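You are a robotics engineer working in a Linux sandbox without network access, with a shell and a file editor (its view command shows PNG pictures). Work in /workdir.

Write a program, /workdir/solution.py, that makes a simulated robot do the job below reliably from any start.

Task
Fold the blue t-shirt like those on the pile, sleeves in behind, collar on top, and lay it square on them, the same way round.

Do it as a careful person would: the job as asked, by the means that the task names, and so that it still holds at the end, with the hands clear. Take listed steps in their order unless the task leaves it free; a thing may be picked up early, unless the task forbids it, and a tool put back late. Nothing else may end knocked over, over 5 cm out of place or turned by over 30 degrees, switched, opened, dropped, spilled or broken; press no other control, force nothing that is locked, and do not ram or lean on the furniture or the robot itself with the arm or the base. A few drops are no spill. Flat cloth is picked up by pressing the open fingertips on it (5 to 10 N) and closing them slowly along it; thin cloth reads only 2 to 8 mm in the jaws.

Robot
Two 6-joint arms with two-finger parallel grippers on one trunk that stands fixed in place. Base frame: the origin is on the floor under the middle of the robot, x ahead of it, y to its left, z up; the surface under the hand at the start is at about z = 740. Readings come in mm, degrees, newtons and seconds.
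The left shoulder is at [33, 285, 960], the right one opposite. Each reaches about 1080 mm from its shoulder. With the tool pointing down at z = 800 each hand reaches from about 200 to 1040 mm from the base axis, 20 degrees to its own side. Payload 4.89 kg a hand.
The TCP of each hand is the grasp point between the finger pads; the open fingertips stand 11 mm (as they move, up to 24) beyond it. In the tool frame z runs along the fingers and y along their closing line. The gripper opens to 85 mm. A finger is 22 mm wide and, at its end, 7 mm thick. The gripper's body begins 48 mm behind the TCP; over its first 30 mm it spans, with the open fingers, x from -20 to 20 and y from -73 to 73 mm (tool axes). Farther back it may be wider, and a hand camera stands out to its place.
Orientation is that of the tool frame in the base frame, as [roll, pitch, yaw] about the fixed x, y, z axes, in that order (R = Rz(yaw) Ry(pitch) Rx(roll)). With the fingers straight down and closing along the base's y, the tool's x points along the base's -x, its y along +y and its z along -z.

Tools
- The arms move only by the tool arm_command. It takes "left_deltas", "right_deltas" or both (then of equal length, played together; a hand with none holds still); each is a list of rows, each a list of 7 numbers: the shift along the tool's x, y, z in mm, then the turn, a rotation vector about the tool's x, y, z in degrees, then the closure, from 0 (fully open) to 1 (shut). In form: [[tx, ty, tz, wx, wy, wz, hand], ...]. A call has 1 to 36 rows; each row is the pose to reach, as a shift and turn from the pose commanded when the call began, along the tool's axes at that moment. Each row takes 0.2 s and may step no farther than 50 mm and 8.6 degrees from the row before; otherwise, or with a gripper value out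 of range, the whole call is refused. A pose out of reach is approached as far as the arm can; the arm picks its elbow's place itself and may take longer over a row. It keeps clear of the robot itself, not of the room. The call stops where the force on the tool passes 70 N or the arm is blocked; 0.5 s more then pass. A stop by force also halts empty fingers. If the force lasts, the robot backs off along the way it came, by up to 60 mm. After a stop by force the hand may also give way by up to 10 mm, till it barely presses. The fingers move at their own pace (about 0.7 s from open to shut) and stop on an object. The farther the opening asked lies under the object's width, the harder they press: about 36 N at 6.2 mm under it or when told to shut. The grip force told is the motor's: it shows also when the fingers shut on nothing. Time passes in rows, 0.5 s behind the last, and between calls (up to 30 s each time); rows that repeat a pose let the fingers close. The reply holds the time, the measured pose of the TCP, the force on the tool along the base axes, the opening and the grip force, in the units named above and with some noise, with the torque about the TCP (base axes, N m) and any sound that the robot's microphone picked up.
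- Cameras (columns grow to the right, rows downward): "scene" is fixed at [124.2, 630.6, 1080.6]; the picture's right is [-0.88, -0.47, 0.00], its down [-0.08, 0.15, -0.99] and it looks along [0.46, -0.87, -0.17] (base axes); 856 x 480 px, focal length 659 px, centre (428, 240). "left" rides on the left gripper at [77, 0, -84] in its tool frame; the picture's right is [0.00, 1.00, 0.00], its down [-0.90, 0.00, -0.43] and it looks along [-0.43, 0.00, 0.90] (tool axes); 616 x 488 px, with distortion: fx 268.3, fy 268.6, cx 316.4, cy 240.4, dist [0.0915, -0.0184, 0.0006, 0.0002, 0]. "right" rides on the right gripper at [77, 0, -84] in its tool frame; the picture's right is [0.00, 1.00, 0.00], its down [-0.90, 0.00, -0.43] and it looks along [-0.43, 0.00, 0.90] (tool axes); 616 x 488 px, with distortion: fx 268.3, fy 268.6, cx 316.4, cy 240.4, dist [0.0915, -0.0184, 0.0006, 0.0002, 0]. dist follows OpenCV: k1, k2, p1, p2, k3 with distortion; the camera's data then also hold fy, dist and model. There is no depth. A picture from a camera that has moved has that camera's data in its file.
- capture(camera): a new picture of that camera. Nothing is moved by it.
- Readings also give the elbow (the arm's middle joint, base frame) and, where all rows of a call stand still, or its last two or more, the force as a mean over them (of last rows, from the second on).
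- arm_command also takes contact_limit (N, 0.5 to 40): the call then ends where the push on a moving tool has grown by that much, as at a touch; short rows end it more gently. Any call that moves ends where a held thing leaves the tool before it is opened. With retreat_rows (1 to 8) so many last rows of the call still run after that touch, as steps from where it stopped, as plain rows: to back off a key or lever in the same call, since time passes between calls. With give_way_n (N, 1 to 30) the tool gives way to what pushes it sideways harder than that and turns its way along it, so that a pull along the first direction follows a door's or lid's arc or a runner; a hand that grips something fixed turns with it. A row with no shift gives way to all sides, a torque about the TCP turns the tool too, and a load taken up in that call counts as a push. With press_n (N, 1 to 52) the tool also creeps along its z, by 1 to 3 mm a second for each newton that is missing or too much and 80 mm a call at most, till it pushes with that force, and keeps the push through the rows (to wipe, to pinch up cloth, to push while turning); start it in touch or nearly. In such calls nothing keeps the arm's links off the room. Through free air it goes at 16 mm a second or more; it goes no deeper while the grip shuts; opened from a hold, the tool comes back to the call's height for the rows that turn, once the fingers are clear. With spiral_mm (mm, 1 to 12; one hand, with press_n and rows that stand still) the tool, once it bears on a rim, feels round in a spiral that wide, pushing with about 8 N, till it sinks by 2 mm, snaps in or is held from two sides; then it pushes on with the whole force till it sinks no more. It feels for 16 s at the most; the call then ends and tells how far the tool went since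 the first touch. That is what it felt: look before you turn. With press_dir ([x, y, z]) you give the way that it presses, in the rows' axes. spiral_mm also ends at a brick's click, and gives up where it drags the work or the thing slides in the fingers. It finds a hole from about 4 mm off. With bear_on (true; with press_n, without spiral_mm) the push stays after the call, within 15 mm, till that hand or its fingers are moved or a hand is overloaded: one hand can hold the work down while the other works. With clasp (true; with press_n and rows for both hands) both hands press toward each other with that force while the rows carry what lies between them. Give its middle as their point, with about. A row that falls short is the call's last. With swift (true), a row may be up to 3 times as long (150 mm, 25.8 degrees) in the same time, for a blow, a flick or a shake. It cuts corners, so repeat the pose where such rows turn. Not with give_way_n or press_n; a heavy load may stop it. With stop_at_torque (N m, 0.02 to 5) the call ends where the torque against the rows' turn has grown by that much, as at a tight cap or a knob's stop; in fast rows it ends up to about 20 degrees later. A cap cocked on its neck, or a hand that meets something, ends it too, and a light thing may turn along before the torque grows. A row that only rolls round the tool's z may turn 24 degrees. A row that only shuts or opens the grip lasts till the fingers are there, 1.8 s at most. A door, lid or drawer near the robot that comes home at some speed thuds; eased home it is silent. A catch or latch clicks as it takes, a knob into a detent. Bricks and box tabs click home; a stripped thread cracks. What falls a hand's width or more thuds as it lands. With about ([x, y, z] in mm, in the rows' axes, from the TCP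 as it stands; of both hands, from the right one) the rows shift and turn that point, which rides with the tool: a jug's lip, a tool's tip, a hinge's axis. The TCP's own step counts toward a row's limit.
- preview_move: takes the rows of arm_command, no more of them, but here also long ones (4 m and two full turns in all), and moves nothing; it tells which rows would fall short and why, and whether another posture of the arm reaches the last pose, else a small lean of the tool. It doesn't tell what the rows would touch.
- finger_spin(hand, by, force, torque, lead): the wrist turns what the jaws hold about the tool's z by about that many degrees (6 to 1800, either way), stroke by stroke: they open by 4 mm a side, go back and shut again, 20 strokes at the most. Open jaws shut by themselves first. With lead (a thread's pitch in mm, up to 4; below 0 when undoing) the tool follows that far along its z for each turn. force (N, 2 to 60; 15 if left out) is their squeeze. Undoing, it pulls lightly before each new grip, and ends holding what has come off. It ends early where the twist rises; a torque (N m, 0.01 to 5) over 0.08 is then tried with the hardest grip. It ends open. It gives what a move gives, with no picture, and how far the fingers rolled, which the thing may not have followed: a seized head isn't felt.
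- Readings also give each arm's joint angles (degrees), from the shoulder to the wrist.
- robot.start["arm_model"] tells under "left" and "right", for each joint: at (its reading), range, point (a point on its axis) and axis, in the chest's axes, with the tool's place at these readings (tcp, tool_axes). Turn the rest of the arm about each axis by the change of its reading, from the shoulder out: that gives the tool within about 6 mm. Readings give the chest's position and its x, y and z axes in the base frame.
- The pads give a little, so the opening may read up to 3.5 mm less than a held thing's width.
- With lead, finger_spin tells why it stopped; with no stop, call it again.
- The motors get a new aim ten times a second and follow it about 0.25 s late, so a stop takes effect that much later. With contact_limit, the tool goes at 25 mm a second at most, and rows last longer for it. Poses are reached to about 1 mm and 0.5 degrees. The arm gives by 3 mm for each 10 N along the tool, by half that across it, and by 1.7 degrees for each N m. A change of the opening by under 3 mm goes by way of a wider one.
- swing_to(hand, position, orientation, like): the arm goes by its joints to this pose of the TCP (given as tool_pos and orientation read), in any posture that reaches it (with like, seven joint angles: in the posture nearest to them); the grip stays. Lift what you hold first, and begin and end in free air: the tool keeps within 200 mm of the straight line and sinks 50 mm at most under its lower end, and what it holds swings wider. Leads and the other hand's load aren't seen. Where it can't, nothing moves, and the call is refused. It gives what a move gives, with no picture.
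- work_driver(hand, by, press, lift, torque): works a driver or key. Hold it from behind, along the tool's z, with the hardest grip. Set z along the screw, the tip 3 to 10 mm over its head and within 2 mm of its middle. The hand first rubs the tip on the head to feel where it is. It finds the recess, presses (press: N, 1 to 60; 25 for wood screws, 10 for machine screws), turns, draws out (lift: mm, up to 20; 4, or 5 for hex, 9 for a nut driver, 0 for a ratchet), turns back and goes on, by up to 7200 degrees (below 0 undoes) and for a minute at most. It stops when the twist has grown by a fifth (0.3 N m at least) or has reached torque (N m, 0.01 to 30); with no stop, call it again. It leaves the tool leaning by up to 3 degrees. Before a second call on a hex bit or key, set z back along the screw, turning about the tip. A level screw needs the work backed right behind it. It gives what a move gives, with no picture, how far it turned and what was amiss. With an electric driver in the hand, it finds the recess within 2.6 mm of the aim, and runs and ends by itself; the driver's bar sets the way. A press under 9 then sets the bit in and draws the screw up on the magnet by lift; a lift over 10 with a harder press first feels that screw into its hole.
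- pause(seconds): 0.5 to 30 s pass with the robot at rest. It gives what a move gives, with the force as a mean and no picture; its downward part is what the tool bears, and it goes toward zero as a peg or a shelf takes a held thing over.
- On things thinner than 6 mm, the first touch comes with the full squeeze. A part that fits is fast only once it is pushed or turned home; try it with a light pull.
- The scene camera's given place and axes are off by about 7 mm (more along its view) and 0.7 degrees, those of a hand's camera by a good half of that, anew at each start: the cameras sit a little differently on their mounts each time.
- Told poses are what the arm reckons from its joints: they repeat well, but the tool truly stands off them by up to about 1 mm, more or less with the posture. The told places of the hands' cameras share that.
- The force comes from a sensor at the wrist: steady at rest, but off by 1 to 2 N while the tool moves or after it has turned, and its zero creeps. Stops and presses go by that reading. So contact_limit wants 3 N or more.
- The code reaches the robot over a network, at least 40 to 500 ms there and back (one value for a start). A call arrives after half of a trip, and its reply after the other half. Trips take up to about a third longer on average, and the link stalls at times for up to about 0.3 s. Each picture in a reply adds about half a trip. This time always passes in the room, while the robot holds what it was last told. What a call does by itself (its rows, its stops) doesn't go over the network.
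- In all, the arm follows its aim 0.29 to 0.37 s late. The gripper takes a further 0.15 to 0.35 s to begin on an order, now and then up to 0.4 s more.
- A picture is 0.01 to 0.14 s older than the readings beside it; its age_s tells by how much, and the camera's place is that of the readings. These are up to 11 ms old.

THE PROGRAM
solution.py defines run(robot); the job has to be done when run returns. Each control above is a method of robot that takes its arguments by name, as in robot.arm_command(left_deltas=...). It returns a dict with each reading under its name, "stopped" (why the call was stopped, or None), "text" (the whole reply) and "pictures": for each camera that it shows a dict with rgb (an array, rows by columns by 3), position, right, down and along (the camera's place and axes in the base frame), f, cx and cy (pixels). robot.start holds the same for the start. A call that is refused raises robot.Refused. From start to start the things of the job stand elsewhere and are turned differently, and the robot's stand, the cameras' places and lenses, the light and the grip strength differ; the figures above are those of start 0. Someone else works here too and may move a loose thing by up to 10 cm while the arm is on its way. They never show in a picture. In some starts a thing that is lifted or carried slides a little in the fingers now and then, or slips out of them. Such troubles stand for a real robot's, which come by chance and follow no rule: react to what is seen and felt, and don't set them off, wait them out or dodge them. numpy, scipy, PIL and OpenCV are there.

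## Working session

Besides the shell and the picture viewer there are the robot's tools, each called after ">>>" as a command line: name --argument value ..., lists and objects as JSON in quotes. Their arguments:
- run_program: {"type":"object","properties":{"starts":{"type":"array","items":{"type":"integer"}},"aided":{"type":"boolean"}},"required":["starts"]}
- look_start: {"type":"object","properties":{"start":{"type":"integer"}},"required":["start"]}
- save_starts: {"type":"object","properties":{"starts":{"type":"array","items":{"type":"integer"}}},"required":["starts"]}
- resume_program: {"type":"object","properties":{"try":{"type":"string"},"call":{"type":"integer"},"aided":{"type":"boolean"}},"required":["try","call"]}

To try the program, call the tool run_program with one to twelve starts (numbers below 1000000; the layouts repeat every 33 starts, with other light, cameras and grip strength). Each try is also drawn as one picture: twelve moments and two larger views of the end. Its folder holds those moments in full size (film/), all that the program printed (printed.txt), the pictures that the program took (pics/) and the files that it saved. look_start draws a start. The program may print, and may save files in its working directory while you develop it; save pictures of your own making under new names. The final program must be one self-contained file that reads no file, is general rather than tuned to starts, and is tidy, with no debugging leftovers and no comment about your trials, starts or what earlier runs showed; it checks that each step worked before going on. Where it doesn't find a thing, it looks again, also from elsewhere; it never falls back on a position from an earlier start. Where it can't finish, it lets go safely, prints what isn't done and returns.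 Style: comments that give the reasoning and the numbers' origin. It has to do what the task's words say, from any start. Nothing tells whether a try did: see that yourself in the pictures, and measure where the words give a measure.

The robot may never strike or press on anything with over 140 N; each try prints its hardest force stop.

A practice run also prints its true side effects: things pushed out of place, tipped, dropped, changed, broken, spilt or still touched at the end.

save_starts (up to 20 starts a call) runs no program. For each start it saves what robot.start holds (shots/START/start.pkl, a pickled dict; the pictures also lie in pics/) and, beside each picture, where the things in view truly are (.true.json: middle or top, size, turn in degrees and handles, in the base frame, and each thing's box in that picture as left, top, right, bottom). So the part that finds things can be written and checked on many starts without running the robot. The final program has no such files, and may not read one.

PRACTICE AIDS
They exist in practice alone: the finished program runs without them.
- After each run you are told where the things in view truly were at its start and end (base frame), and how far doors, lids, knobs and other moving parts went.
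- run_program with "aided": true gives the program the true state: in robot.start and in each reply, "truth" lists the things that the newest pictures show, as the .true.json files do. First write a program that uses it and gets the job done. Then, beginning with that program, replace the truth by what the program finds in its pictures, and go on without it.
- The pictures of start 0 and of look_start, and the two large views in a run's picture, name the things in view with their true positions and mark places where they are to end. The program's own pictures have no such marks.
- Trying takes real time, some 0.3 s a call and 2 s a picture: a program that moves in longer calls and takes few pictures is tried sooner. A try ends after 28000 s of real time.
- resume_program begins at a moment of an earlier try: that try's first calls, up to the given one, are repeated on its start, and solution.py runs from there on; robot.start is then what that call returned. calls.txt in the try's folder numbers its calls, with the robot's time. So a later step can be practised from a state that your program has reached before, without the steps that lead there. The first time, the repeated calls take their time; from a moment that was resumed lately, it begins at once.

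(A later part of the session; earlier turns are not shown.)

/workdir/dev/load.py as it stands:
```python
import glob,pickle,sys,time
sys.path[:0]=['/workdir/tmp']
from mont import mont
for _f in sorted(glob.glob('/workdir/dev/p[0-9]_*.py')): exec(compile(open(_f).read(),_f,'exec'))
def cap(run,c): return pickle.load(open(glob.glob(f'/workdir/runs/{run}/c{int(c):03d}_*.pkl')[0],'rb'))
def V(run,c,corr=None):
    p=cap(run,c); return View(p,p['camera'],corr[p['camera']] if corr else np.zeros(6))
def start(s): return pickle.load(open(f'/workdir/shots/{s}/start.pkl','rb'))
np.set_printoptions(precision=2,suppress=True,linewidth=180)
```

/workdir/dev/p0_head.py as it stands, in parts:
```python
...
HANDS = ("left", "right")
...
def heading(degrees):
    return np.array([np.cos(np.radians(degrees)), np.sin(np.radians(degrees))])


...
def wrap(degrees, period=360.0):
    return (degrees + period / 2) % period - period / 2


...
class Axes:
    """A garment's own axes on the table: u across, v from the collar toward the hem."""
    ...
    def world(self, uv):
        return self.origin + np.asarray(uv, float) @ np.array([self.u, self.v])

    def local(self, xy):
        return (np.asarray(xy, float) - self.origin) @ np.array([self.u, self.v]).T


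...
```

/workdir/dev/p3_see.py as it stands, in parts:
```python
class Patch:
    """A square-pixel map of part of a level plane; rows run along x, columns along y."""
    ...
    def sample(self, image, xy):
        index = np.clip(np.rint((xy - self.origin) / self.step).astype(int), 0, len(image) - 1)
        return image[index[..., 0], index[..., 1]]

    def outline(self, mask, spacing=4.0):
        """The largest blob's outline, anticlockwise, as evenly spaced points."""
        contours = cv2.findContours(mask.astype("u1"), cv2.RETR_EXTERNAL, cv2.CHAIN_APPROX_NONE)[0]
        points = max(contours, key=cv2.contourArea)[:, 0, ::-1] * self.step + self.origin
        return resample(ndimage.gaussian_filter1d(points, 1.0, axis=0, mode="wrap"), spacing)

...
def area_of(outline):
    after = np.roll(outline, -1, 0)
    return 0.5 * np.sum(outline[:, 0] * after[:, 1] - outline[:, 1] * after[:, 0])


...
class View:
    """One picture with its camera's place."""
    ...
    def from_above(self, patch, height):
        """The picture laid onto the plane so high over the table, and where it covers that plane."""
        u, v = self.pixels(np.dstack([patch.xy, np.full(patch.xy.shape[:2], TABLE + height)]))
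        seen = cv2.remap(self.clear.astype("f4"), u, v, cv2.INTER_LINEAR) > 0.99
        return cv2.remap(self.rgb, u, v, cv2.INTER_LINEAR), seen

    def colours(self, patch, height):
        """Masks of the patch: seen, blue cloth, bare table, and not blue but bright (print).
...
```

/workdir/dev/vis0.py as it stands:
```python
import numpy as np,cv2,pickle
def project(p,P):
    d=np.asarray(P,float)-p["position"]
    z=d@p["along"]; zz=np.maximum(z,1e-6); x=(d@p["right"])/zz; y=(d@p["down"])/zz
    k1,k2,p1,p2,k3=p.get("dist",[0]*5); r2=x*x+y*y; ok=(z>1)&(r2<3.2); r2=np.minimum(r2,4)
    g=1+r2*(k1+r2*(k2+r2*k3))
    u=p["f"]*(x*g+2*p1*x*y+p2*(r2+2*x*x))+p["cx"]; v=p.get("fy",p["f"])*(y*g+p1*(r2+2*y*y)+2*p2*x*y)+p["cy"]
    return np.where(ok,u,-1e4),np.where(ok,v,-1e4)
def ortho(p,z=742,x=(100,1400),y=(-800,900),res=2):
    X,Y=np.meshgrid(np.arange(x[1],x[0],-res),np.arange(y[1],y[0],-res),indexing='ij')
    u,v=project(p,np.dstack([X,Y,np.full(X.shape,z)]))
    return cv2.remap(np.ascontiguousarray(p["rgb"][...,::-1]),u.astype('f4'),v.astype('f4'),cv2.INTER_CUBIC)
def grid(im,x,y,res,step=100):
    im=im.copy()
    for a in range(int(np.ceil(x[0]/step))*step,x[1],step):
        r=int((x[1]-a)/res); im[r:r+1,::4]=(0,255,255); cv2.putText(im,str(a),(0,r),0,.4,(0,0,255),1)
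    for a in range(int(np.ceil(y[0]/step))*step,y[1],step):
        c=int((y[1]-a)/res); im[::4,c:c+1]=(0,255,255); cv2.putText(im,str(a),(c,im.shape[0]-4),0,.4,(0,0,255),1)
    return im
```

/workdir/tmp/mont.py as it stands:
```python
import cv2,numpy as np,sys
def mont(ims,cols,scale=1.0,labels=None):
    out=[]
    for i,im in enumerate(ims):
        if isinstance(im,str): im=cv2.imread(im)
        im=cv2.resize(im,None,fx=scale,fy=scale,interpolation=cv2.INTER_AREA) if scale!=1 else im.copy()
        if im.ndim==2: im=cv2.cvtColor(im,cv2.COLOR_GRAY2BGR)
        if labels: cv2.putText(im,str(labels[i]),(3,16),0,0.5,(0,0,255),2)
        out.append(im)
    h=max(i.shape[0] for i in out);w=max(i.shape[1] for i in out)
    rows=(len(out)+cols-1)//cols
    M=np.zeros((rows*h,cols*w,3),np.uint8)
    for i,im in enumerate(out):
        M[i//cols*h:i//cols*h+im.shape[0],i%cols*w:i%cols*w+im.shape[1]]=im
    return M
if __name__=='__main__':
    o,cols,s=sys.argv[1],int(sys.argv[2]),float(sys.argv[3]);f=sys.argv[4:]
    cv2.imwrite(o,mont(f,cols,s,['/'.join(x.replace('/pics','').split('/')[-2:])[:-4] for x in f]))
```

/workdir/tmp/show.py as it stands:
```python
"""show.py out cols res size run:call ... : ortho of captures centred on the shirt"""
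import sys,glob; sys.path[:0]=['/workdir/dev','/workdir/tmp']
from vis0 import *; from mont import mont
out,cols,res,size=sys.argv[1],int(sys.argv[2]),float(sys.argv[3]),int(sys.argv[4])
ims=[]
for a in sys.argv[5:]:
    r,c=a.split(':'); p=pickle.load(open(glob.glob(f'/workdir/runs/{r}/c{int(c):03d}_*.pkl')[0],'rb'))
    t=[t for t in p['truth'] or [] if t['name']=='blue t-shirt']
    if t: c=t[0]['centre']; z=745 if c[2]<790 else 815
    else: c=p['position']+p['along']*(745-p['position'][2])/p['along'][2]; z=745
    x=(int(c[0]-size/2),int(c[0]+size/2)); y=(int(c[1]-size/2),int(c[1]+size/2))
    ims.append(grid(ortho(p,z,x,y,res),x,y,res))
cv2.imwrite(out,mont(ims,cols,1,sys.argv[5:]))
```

View /workdir/tmp/a.png

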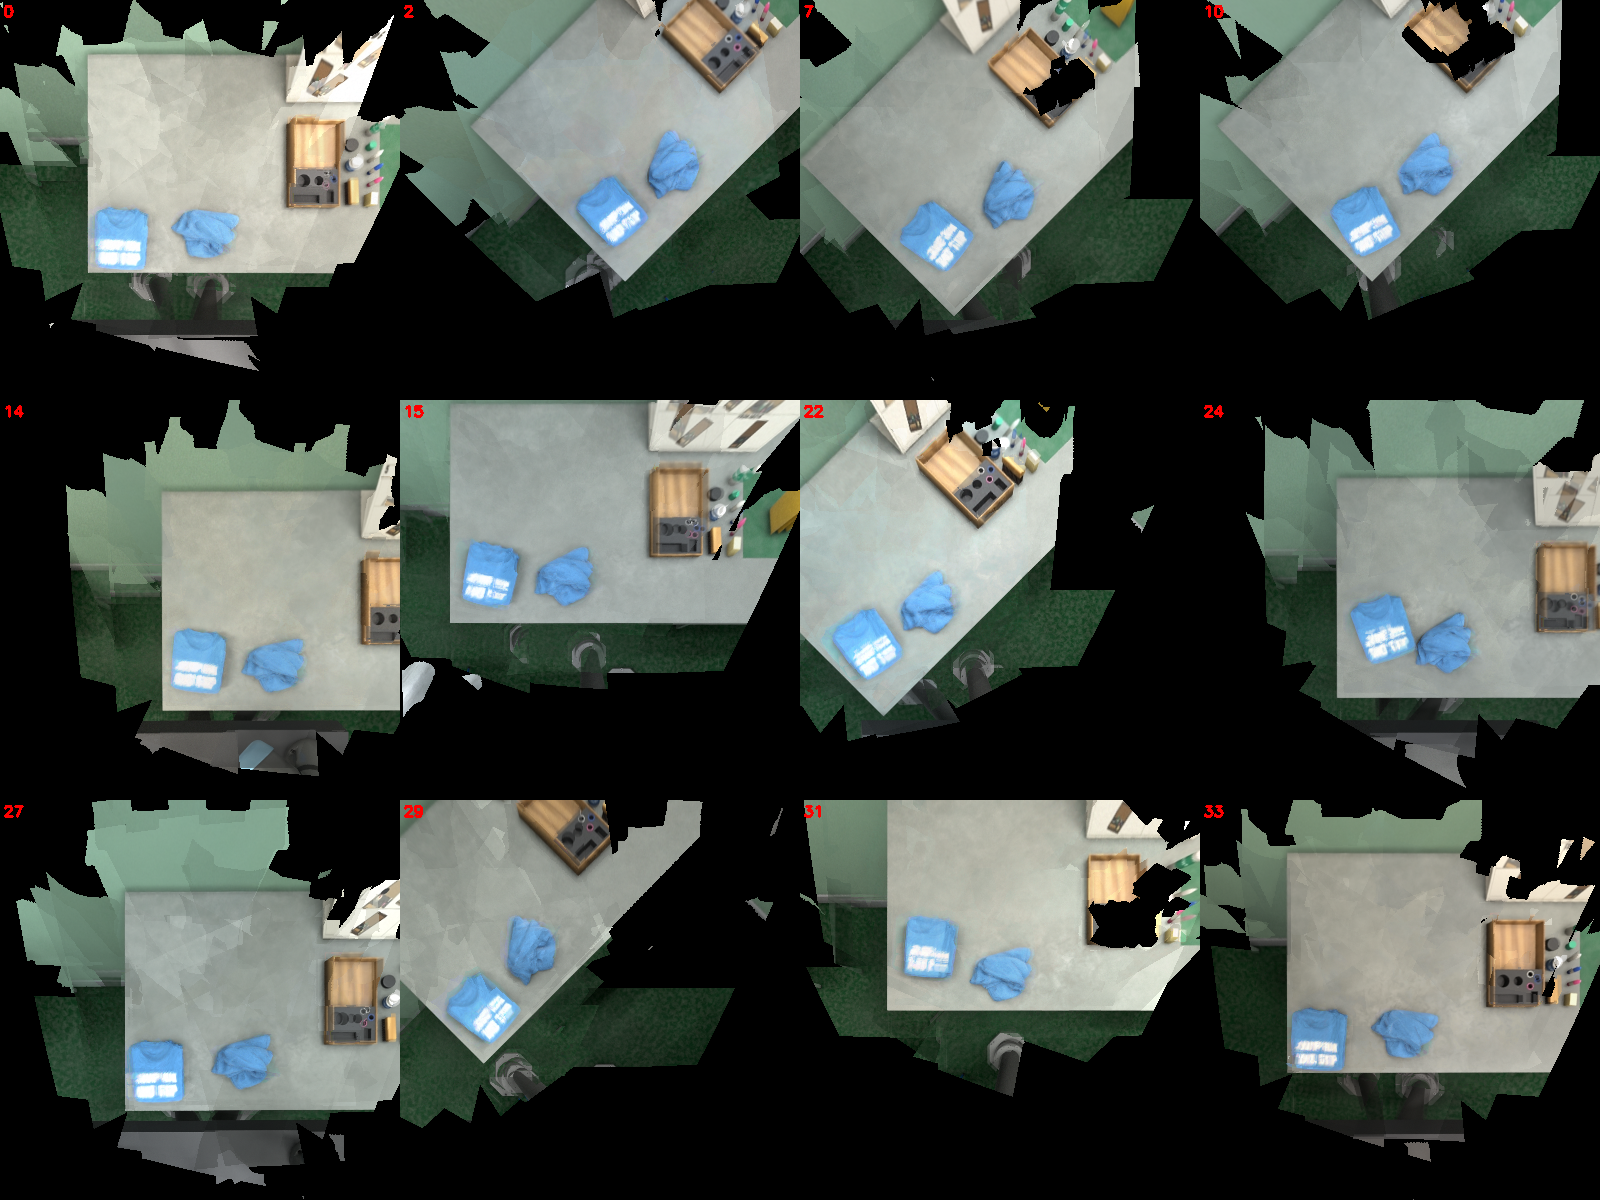

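```bash
cd /workdir/dev; cat > p4_scene.py <<'EOF'
def disc(radius):
    return cv2.getStructuringElement(cv2.MORPH_ELLIPSE, (2 * int(radius) + 1,) * 2)


def opened(mask, radius):
    return cv2.morphologyEx(mask.astype("u1"), cv2.MORPH_OPEN, disc(radius)) > 0


def closed(mask, radius):
    return cv2.morphologyEx(mask.astype("u1"), cv2.MORPH_CLOSE, disc(radius)) > 0


def blobs(mask, least):
    labels, count = ndimage.label(mask)
    return [labels == k for k in np.flatnonzero(np.bincount(labels.ravel()) >= least) if k]


def silhouette(views, patch, height):
    """Where the plane at this height cuts through garments: the cells that (nearly) every view
    that sees them shows as cloth or as print enclosed by cloth. Also the print, and what was seen."""
    seen, cloth, white = (np.zeros(patch.xy.shape[:2]) for _ in range(3))
    for view in views:
        sees, blue, _, bright = view.colours(patch, height)
        solid = ndimage.binary_fill_holes(blue)
        seen, cloth, white = seen + sees, cloth + solid * sees, white + solid * bright
    return (cloth > 0.8 * seen), (white > 0.5 * seen), seen > 0


def fit_rectangle(outline, angle):
    """Middle, direction, length and width of the rectangle whose sides best follow an outline.
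    Rounded corners and lumps count little."""
    def misses(x):
        beyond = np.abs(Axes(x[:2], x[2]).local(outline)) - [x[4] / 2, x[3] / 2]
        return beyond.max(1)

    extent = np.ptp(Axes((0, 0), angle).local(outline), axis=0)
    x = least_squares(misses, np.r_[outline.mean(0), angle, 0.95 * extent[::-1]], loss="soft_l1", f_scale=2.0).x
    return x[:2], x[2], x[3], x[4]


class Folded:
    """The top of a stack of folded shirts: middle, the way the collar points, size, height, print."""

    def __init__(self, views, near):
        patch = Patch(near, 200, 2.0)
        inner = np.linalg.norm(patch.xy - near, axis=-1) < 110
        self.height = min(range(10, 130, 3), key=lambda height: self.disagreement(views, near, height))
        cloth, white, _ = silhouette(views, patch, self.height)
        cloth = opened(cloth, 6)
        cloth = max(blobs(cloth, 1), key=lambda blob: (blob & inner).sum())
        self.outline = patch.outline(cloth)
        box = cv2.minAreaRect(self.outline.astype("f4"))
        self.middle, angle, self.length, self.width = fit_rectangle(self.outline, box[2] + 90 * (box[1][1] > box[1][0]))
        self.fullness = area_of(self.outline) / np.prod(box[1])
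        # The print is on the chest, so the collar is at the other end.
        self.print = patch.xy[white & cloth]
        printed = self.print.mean(0) if len(self.print) else self.middle
        self.collar = wrap(angle + 180 * ((printed - self.middle) @ heading(angle) > 0))
        self.axes = Axes(self.middle, self.collar)

    @staticmethod
    def disagreement(views, near, height):
        """Laid onto the plane of the top shirt, all views show its print in the same place."""
        patch = Patch(near, 100, 3.0)
        layers = [view.colours(patch, height) for view in views]
        seen, white = sum(layer[0].astype(float) for layer in layers), sum(layer[3].astype(float) for layer in layers)
        return (white * (seen - white)).sum() / max((white * (seen - 1)).sum(), 1)

    def corners(self, margin=0.0):
        signs = np.array([[1, 1], [1, -1], [-1, -1], [-1, 1]])
        return self.axes.world(signs * (np.array([self.width, self.length]) / 2 + margin))


def find_pile(views, patch):
    """Of the blue things, the pile is the rectangle with a print on it."""
    cloth = opened(silhouette(views, patch, 45.0)[0], 40 / patch.step)
    stacks = [Folded(views, patch.xy[blob].mean(0)) for blob in blobs(cloth, 15000 / patch.step ** 2)]
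    stacks = [s for s in stacks if s.fullness > 0.82 and len(s.print) > 300]
    return max(stacks, key=lambda s: s.fullness, default=None)


def table_top(views, patch, inside):
    """The stretch of table, bare or under cloth, around a point that is known to be on it."""
    layers = [view.colours(patch, 0.0) for view in views]
    seen = sum(layer[0].astype(int) for layer in layers)
    top = sum((layer[1] | layer[2]).astype(int) for layer in layers) > 0.5 * seen
    top = opened(closed(top | silhouette(views, patch, 0.0)[0], 6 / patch.step), 70 / patch.step)
    labels = ndimage.label(top)[0]
    return top & (labels == patch.sample(labels, inside))


EOF
cd ../tmp; cat > t.py <<'EOF'
exec(open('/workdir/dev/load.py').read())
import json
ims=[];L=[];im2=[]
corrs=pickle.load(open('corr021.pkl','rb'))
for s in (0,2,7,10,14,15,22,24,27,29,31,33):
    fs=sorted(glob.glob(f'/workdir/runs/021_start{s}/c[0-9]*.pkl')); ps=[pickle.load(open(f,'rb')) for f in fs]
    st=start(s); ps=[dict(st['pictures'][h],camera=h) for h in HANDS]+ps; corr=corrs[s]
    views=[View(p,p['camera'],corr[p['camera']]) for p in ps]
    P=Patch((650,0),800,4); t0=time.time()
    pile=find_pile(views,P); t1=time.time(); top=table_top(views,P,pile.middle)
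    t=max([t for f in glob.glob(f'/workdir/shots/{s}/pics/*.true.json') for t in json.load(open(f))['things'] if t['name'].startswith('folded')],key=lambda t:t['centre'][2])
    A=Axes(t['centre'][:2],t['yaw']+90)
    print(s,'%.1f %.1f'%(t1-t0,time.time()-t1),'h',pile.height,'off',A.local(pile.middle),'ang %.1f L %.0f W %.0f full %.2f'%(wrap(pile.collar-A.collar),pile.length,pile.width,pile.fullness),len(pile.print),A.local(pile.print.mean(0)))
    st=[v.from_above(P,0) for v in views]
    a=np.array([np.where(s_[...,None],im,np.nan) for im,s_ in st],'f4'); med=np.nan_to_num(np.nanmedian(a,0)).astype('u1'); med[~top]//=3
    ims.append(med[::-1,::-1,::-1].copy()); L.append(s)
    Q=Patch(pile.middle,150,1.125); im=views[-2].from_above(Q,pile.height)[0].copy()
    for o,col in((pile.outline,(255,255,0)),(pile.corners(),(0,255,0)),(A.world(np.array([[1,1],[1,-1],[-1,-1],[-1,1]])*[94.5,114.5]),(255,0,0))):
        cv2.polylines(im,[np.rint((o-Q.origin)[:,::-1]/Q.step).astype('i4')],True,col,1)
    im2.append(im[::-1,::-1,::-1].copy())
cv2.imwrite('a.png',np.vstack([mont(ims,6,267/400,L)[:,:1602],mont(im2,6,1,L)[:,:1602]]))
EOF
python3 t.py 2>&1 | grep -v -i warn | tail -20
```

```text
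Traceback (most recent call last):
  File "/workdir/tmp/t.py", line 10, in <module>
    pile=find_pile(views,P); t1=time.time(); top=table_top(views,P,pile.middle)
                                                                   ^^^^^^^^^^^
AttributeError: 'NoneType' object has no attribute 'middle'
```

View /workdir/tmp/a.png

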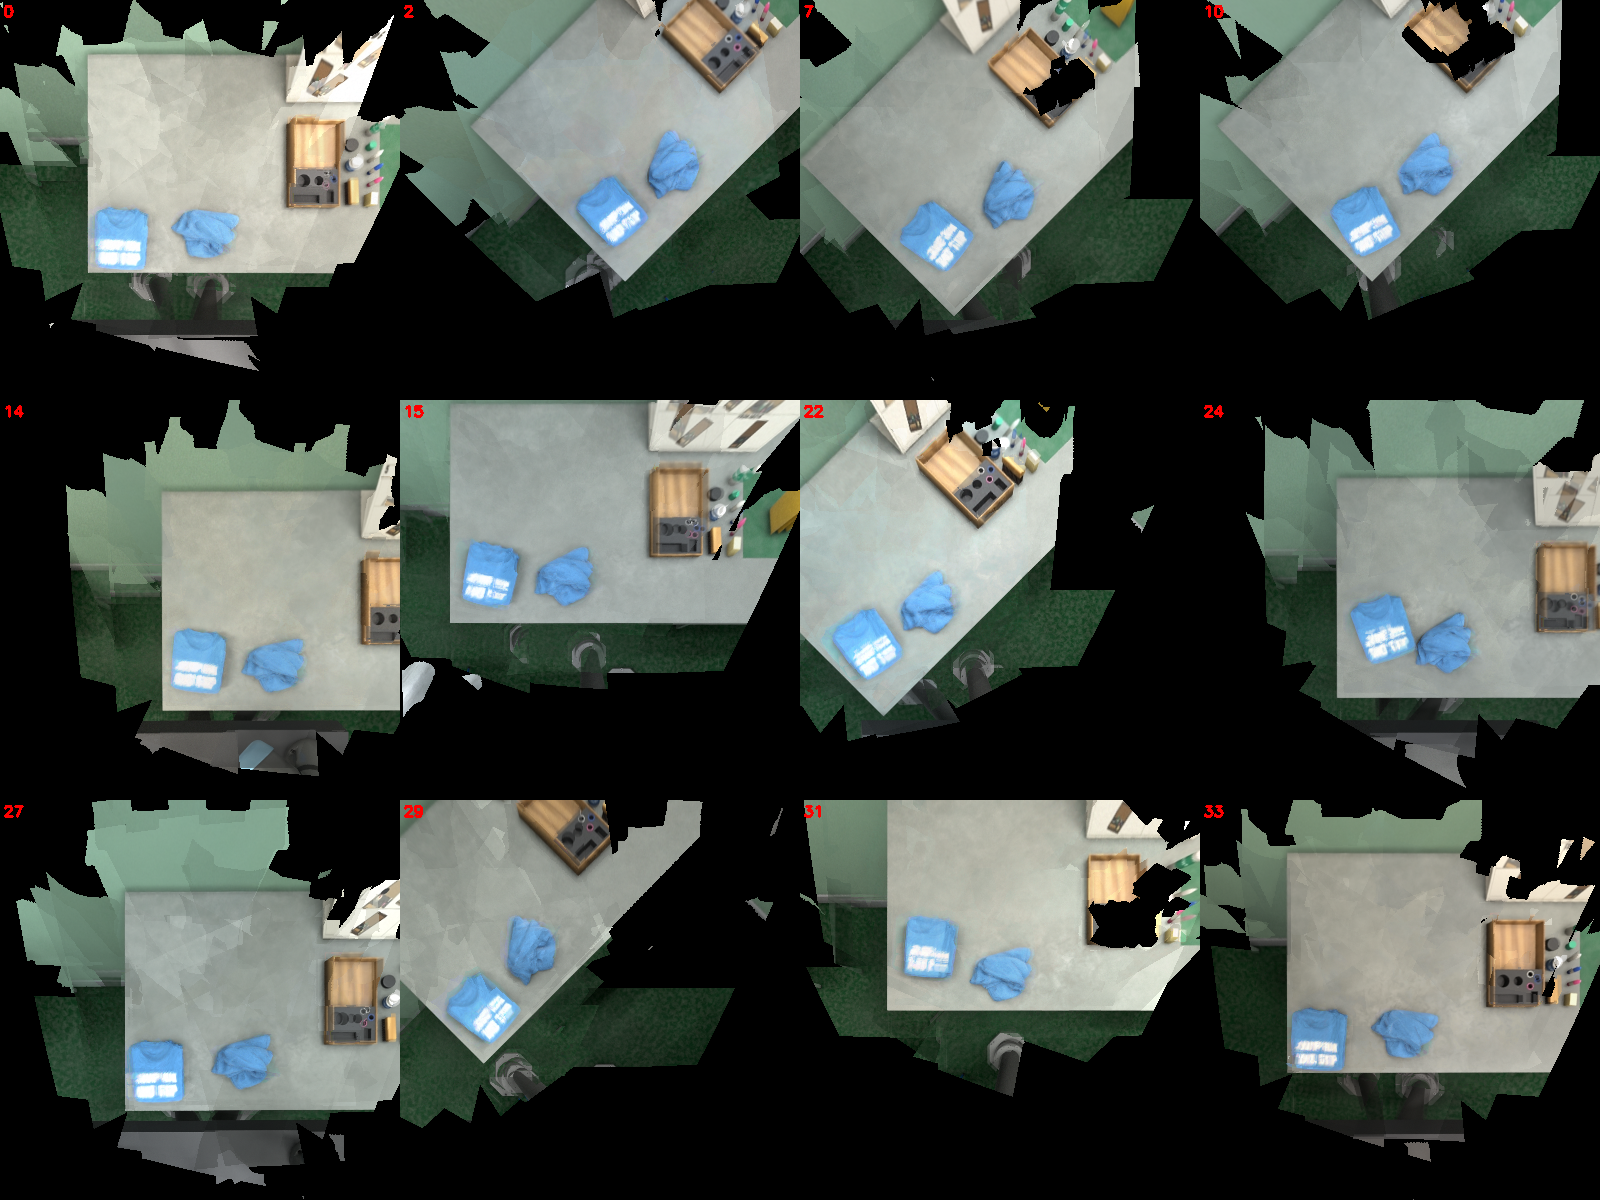

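```bash
cd /workdir/tmp; cat > t2.py <<'EOF'
exec(open('/workdir/dev/load.py').read())
corrs=pickle.load(open('corr021.pkl','rb'))
ims=[]
for s,c in ((0,(499,308)),(22,(479,528))):
    fs=sorted(glob.glob(f'/workdir/runs/021_start{s}/c[0-9]*.pkl')); ps=[pickle.load(open(f,'rb')) for f in fs]; corr=corrs[s]
    views=[View(p,p['camera'],corr[p['camera']]) for p in ps]
    P=Patch(c,150,1.5)
    for k in range(2):
      for v in views[:8]:
        im=v.from_above(P,60)[0]; se,cl,ta,br=v.colours(P,60)
        ims.append(im[::-1,::-1,::-1] if k==0 else (np.dstack([cl,ta,br])*200+se[...,None]*50).astype('u1')[::-1,::-1])
cv2.imwrite('a.png',mont(ims,8,1))
EOF
python3 t2.py
```

```text
(no output)
```

View /workdir/tmp/a.png

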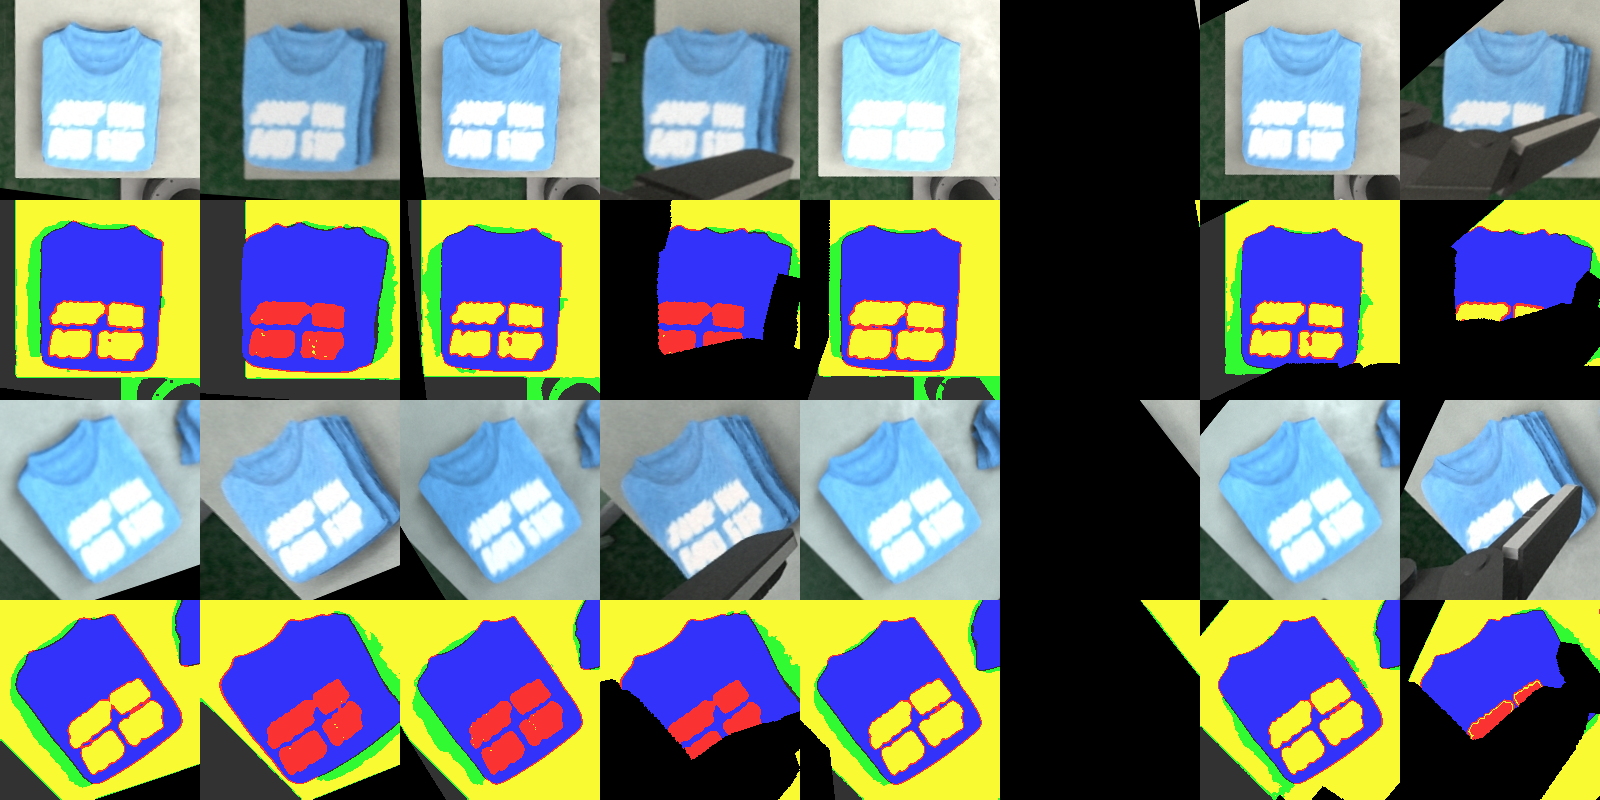

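```bash
cd /workdir/dev; python3 - <<'EOF'
s=open('p4_scene.py').read()
s=s.replace("""        solid = ndimage.binary_fill_holes(blue)
        seen, cloth, white = seen + sees, cloth + solid * sees, white + solid * bright
""","""        solid = sees & ~np.any(blobs(opened(sees & ~blue, 1), 14000 / patch.step ** 2), axis=0)
        seen, cloth, white = seen + sees, cloth + solid, white + (solid & bright)
""")
open('p4_scene.py','w').write(s)
EOF
cd ../tmp; sed -i 's/    pile=find_pile(views,P); t1/    print([(q.height,round(q.fullness,2),len(q.print),round(q.length),round(q.width)) for q in [Folded(views,P.xy[b].mean(0)) for b in blobs(opened(silhouette(views,P,45)[0],10),900)]]); t0=time.time(); pile=find_pile(views,P); t1/' t.py; python3 t.py 2>&1 | grep -v -i warn | tail -30
```

```text
  a=np.array([np.where(s_[...,None],im,np.nan) for im,s_ in st],'f4'); med=np.nan_to_num(np.nanmedian(a,0)).astype('u1'); med[~top]//=3
[(55, np.float64(0.92), 2468, 205, 176), (10, np.float64(0.73), 0, 212, 173)]
0 1.2 0.6 h 55 off [-1.19  3.16] ang 0.9 L 205 W 176 full 0.92 2468 [ 2.3  47.69]
[(58, np.float64(0.92), 2316, 204, 175), (10, np.float64(0.73), 0, 214, 174)]
2 1.2 0.5 h 58 off [0.91 6.5 ] ang 0.9 L 204 W 175 full 0.92 2316 [ 3.16 49.73]
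[(58, np.float64(0.92), 2299, 203, 176), (10, np.float64(0.72), 0, 214, 173)]
7 1.5 0.6 h 58 off [-0.95  5.35] ang 1.2 L 203 W 176 full 0.92 2299 [ 3.12 48.02]
[(58, np.float64(0.93), 2341, 206, 175), (13, np.float64(0.72), 0, 214, 173)]
10 1.4 0.6 h 58 off [0.81 5.92] ang 0.3 L 206 W 175 full 0.93 2341 [ 4.18 49.86]
[(61, np.float64(0.92), 2316, 203, 173), (10, np.float64(0.72), 0, 215, 175)]
14 1.1 0.5 h 61 off [-1.42  4.71] ang 0.9 L 203 W 173 full 0.92 2316 [ 2.67 48.67]
[(58, np.float64(0.93), 2309, 204, 175), (10, np.float64(0.72), 0, 215, 173)]
15 1.1 0.5 h 58 off [-0.74  4.59] ang 0.5 L 204 W 175 full 0.93 2309 [ 2.4  48.23]
[(58, np.float64(0.93), 2550, 203, 175), (10, np.float64(0.72), 0, 213, 173)]
22 1.2 0.5 h 58 off [0.07 4.41] ang 1.6 L 203 W 175 full 0.93 2550 [ 1.83 47.43]
[(10, np.float64(0.72), 0, 215, 174), (58, np.float64(0.93), 2290, 203, 176)]
24 1.2 0.5 h 58 off [0.06 4.74] ang 0.7 L 203 W 176 full 0.93 2290 [ 3.26 47.42]
[(55, np.float64(0.92), 2355, 208, 179), (10, np.float64(0.72), 0, 213, 174)]
27 1.2 0.6 h 55 off [-1.65  5.64] ang 1.1 L 208 W 179 full 0.92 2355 [ 3.8  51.05]
[(58, np.float64(0.92), 2347, 201, 175), (10, np.float64(0.73), 0, 216, 174)]
29 1.2 0.5 h 58 off [1.01 7.97] ang 0.7 L 201 W 175 full 0.92 2347 [ 2.67 49.89]
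[(10, np.float64(0.71), 0, 213, 173), (58, np.float64(0.92), 2346, 203, 175)]
31 1.0 0.4 h 58 off [0.26 6.96] ang 0.2 L 203 W 175 full 0.92 2346 [ 2.61 48.63]
[(55, np.float64(0.92), 2226, 209, 180), (10, np.float64(0.71), 0, 213, 174)]
33 1.8 0.8 h 55 off [-0.7   2.84] ang 0.8 L 209 W 180 full 0.92 2226 [ 4.84 48.79]
```

View /workdir/tmp/a.png

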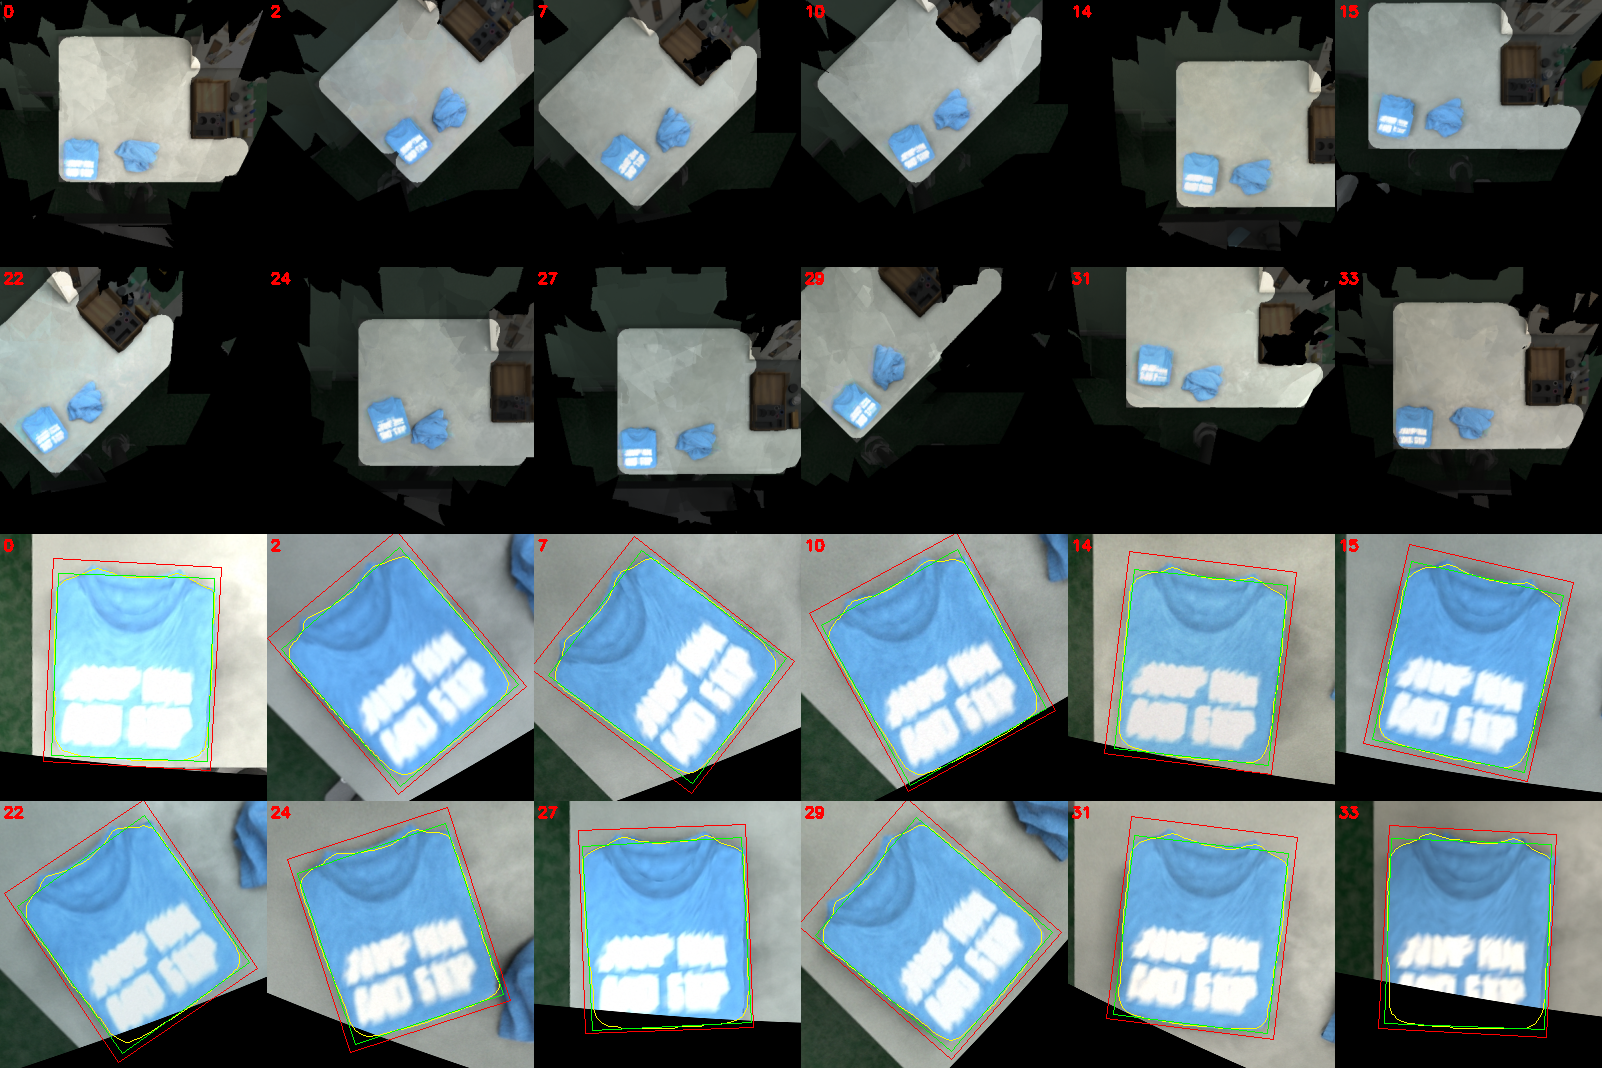

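```bash
cd /workdir/tmp; ls ../runs/006_start0/*.pkl | xargs -n1 basename | tr '\n' ' '; ls ../runs | tr '\n' ' '; cat ../dev/e11.py ../dev/e12.py
```

```text
c002_left.pkl c003_right.pkl c008_scene.pkl c013_left.pkl c014_right.pkl c015_scene.pkl c020_scene.pkl c025_left.pkl c026_right.pkl c027_scene.pkl c029_left.pkl c030_right.pkl 002_start2 004_start0 005_start0 005_start18 005_start3 005_start4 005_start6 005_start8 006_start0 006_start1 006_start12 006_start19 006_start3 006_start4 006_start6 006_start8 007_start0 008_start0 009_start0 010_start0 011_start0 012_start0 013_start0 014_start0 015_start0 016_start0 017_start0 018_start0 019_start0 020_start0 021_start0 021_start10 021_start14 021_start15 021_start2 021_start22 021_start24 021_start27 021_start29 021_start31 021_start33 021_start7 def run(robot):
    r=Spy(robot); b=Body(r); pile=np.array([499.,308])
    b.ground=lambda xy:np.where((np.abs(xy-pile)<[125,105]).all(-1),805.,740.)
    O=np.array([569.,149]); phi=96; v=-heading(phi); u=heading(phi-90); F=lambda a,c:O+a*u+c*v
    fold(b,[F(100,418),F(-112,418)],[F(105,95),F(-107,95)],[phi-90]*2,42,0.42,16,rows=6)
    look(b,O+110*v-[30,0],330,110); r.capture(camera="scene")
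    fold(b,[F(-152,130),F(-148,200)],[F(-30,130),F(-32,200)],[phi]*2,42,0.5,22,rows=6,level=3)
    look(b,O+110*v-[30,0],330,110); r.capture(camera="scene")
    fold(b,[F(222,115),F(154,200)],[F(-35,115),F(30,200)],[phi]*2,42,0.45,26,rows=6,level=3)
    look(b,O+110*v-[30,0],330,110); r.capture(camera="scene")
    carry(b,O,phi,228,pile,-3,w=212,op=46,inset=30)
    inspect(b,pile)
def run(robot):
    r=Spy(robot); b=Body(r); pile=np.array([499.,308])
    b.ground=lambda xy:np.where((np.abs(xy-pile)<[125,105]).all(-1),805.,740.)
    O=np.array([569.,149]); phi=96; v=-heading(phi); u=heading(phi-90); F=lambda a,c:O+a*u+c*v
    P=[np.array([793.,35]),np.array([422.,20])]; Y=[phi-10,phi+20]
    E=[F(210,125),F(-190,125)]; E2=[F(235,125),F(-215,125)]
    cost,route=plan_log(b,[both(P,Y,70,"pinch",name="over"),both(P,Y,1,"pinch",120,"down"),both(P,Y,25,"low"),both(E,Y,30,"low",100,"a"),both(E2,Y,30,"low",100,"b")])
    b.opening={"left":42,"right":55}
    b.play(route,"over"); b.play(route,"down"); b.grip({h:0 for h in HANDS},6,{h:np.r_[u*s,0] for h,s in zip(HANDS,(-15,3))},press_n=6)
    b.play(route,"a"); r.capture(camera="scene"); b.play(route,"b",contact_limit=3); r.capture(camera="scene")
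    T=[b.tip(h)[:2]-s*4*u for h,s in zip(HANDS,(1,-1))]
    b.play([(Stop(None),{h:np.r_[at(t,6),b.pose(h)[3:]] for h,t in zip(HANDS,T)})]); b.grip({h:35 for h in HANDS})
    b.play([(Stop(None),{h:np.r_[at(t,80),b.pose(h)[3:]] for h,t in zip(HANDS,T)})])
    poses={h:np.r_[at(F(0,200)+[dx,s*110],430),0,-9,0] for h,s,dx in zip(HANDS,(1,-1),(20,60))}
    b.opening={h:85 for h in HANDS}; b.play([(Stop(None),poses)]); [r.capture(camera=c) for c in HANDS+("scene",)]
```

```bash
cd /workdir/tmp; python3 show.py a.png 4 1.5 600 006_start0:2 006_start0:13 006_start12:13 006_start4:13 006_start1:13 006_start0:25 006_start12:25 006_start3:25
```

```text
Traceback (most recent call last):
  File "/workdir/tmp/show.py", line 7, in <module>
    r,c=a.split(':'); p=pickle.load(open(glob.glob(f'/workdir/runs/{r}/c{int(c):03d}_*.pkl')[0],'rb'))
                                         ~~~~~~~~~~~~~~~~~~~~~~~~~~~~~~~~~~~~~~~~~~~~~~~~~~~^^^
IndexError: list index out of range
```

View /workdir/tmp/a.png

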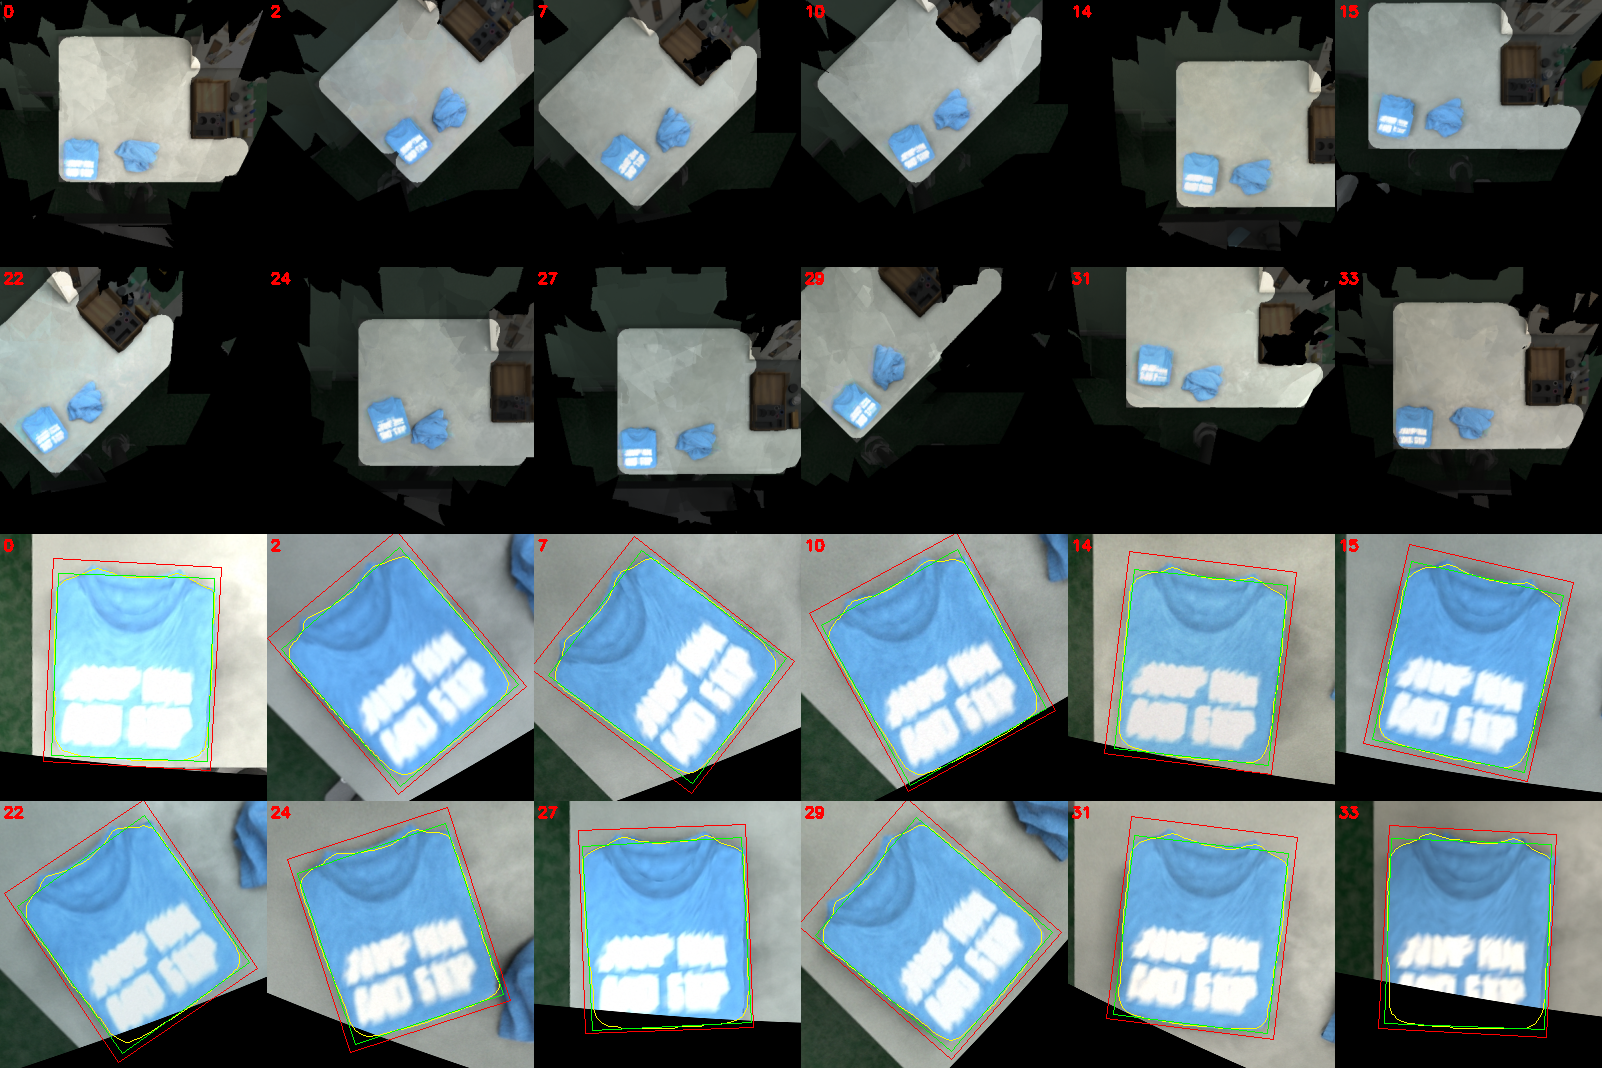

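```bash
cd /workdir/tmp; rm -f a.png; for s in 0 1 3 4 6 8 12 19; do echo $s $(ls ../runs/006_start$s/*left.pkl | xargs -n1 basename | cut -c2-4 | tr '\n' ' '); done;  python3 show.py a.png 4 1.5 600 006_start0:2 006_start0:13 006_start12:13 006_start4:13 006_start1:13 006_start8:13 006_start0:25 006_start12:25
```

```text
0 002 013 025 029
1 002 013 025 029
3 002
4 002 013 025 029
6 002 013 025 029
8 002 013 025 029
12 002 013 025 029
19 002
```

View /workdir/tmp/a.png

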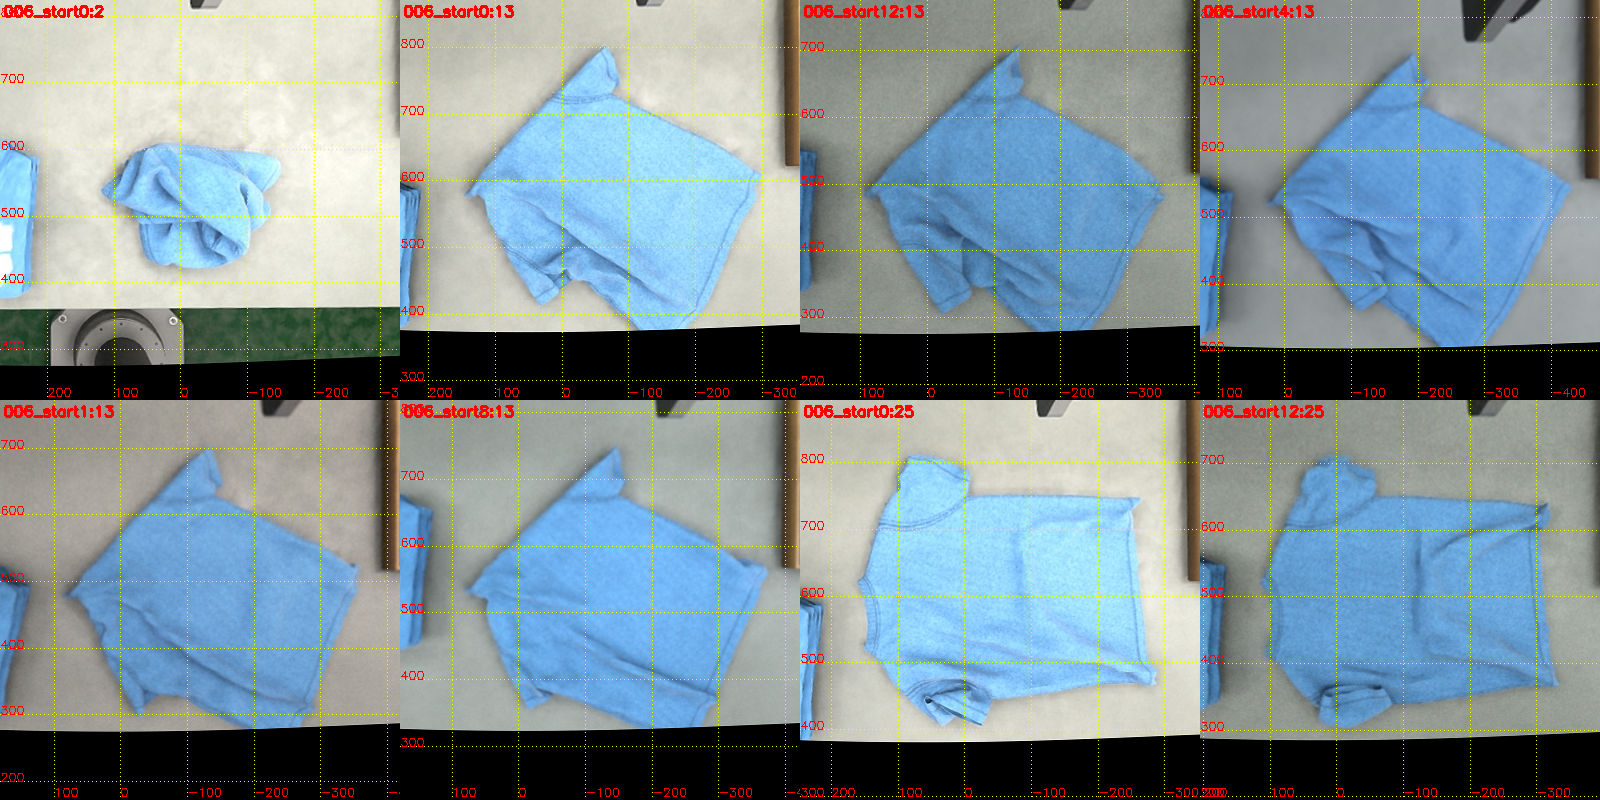

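```bash
cd /workdir/tmp; rm -f a.png; ls ../runs/017_start0/*.pkl | xargs -n1 basename | tr '\n' ' '; python3 show.py a.png 4 1.5 600 006_start4:25 006_start1:25 006_start6:25 017_start0:$(ls ../runs/017_start0/*left.pkl | xargs -n1 basename | cut -c2-4)
```

```text
c005_scene.pkl c007_scene.pkl c012_left.pkl c013_right.pkl c014_scene.pkl 
```

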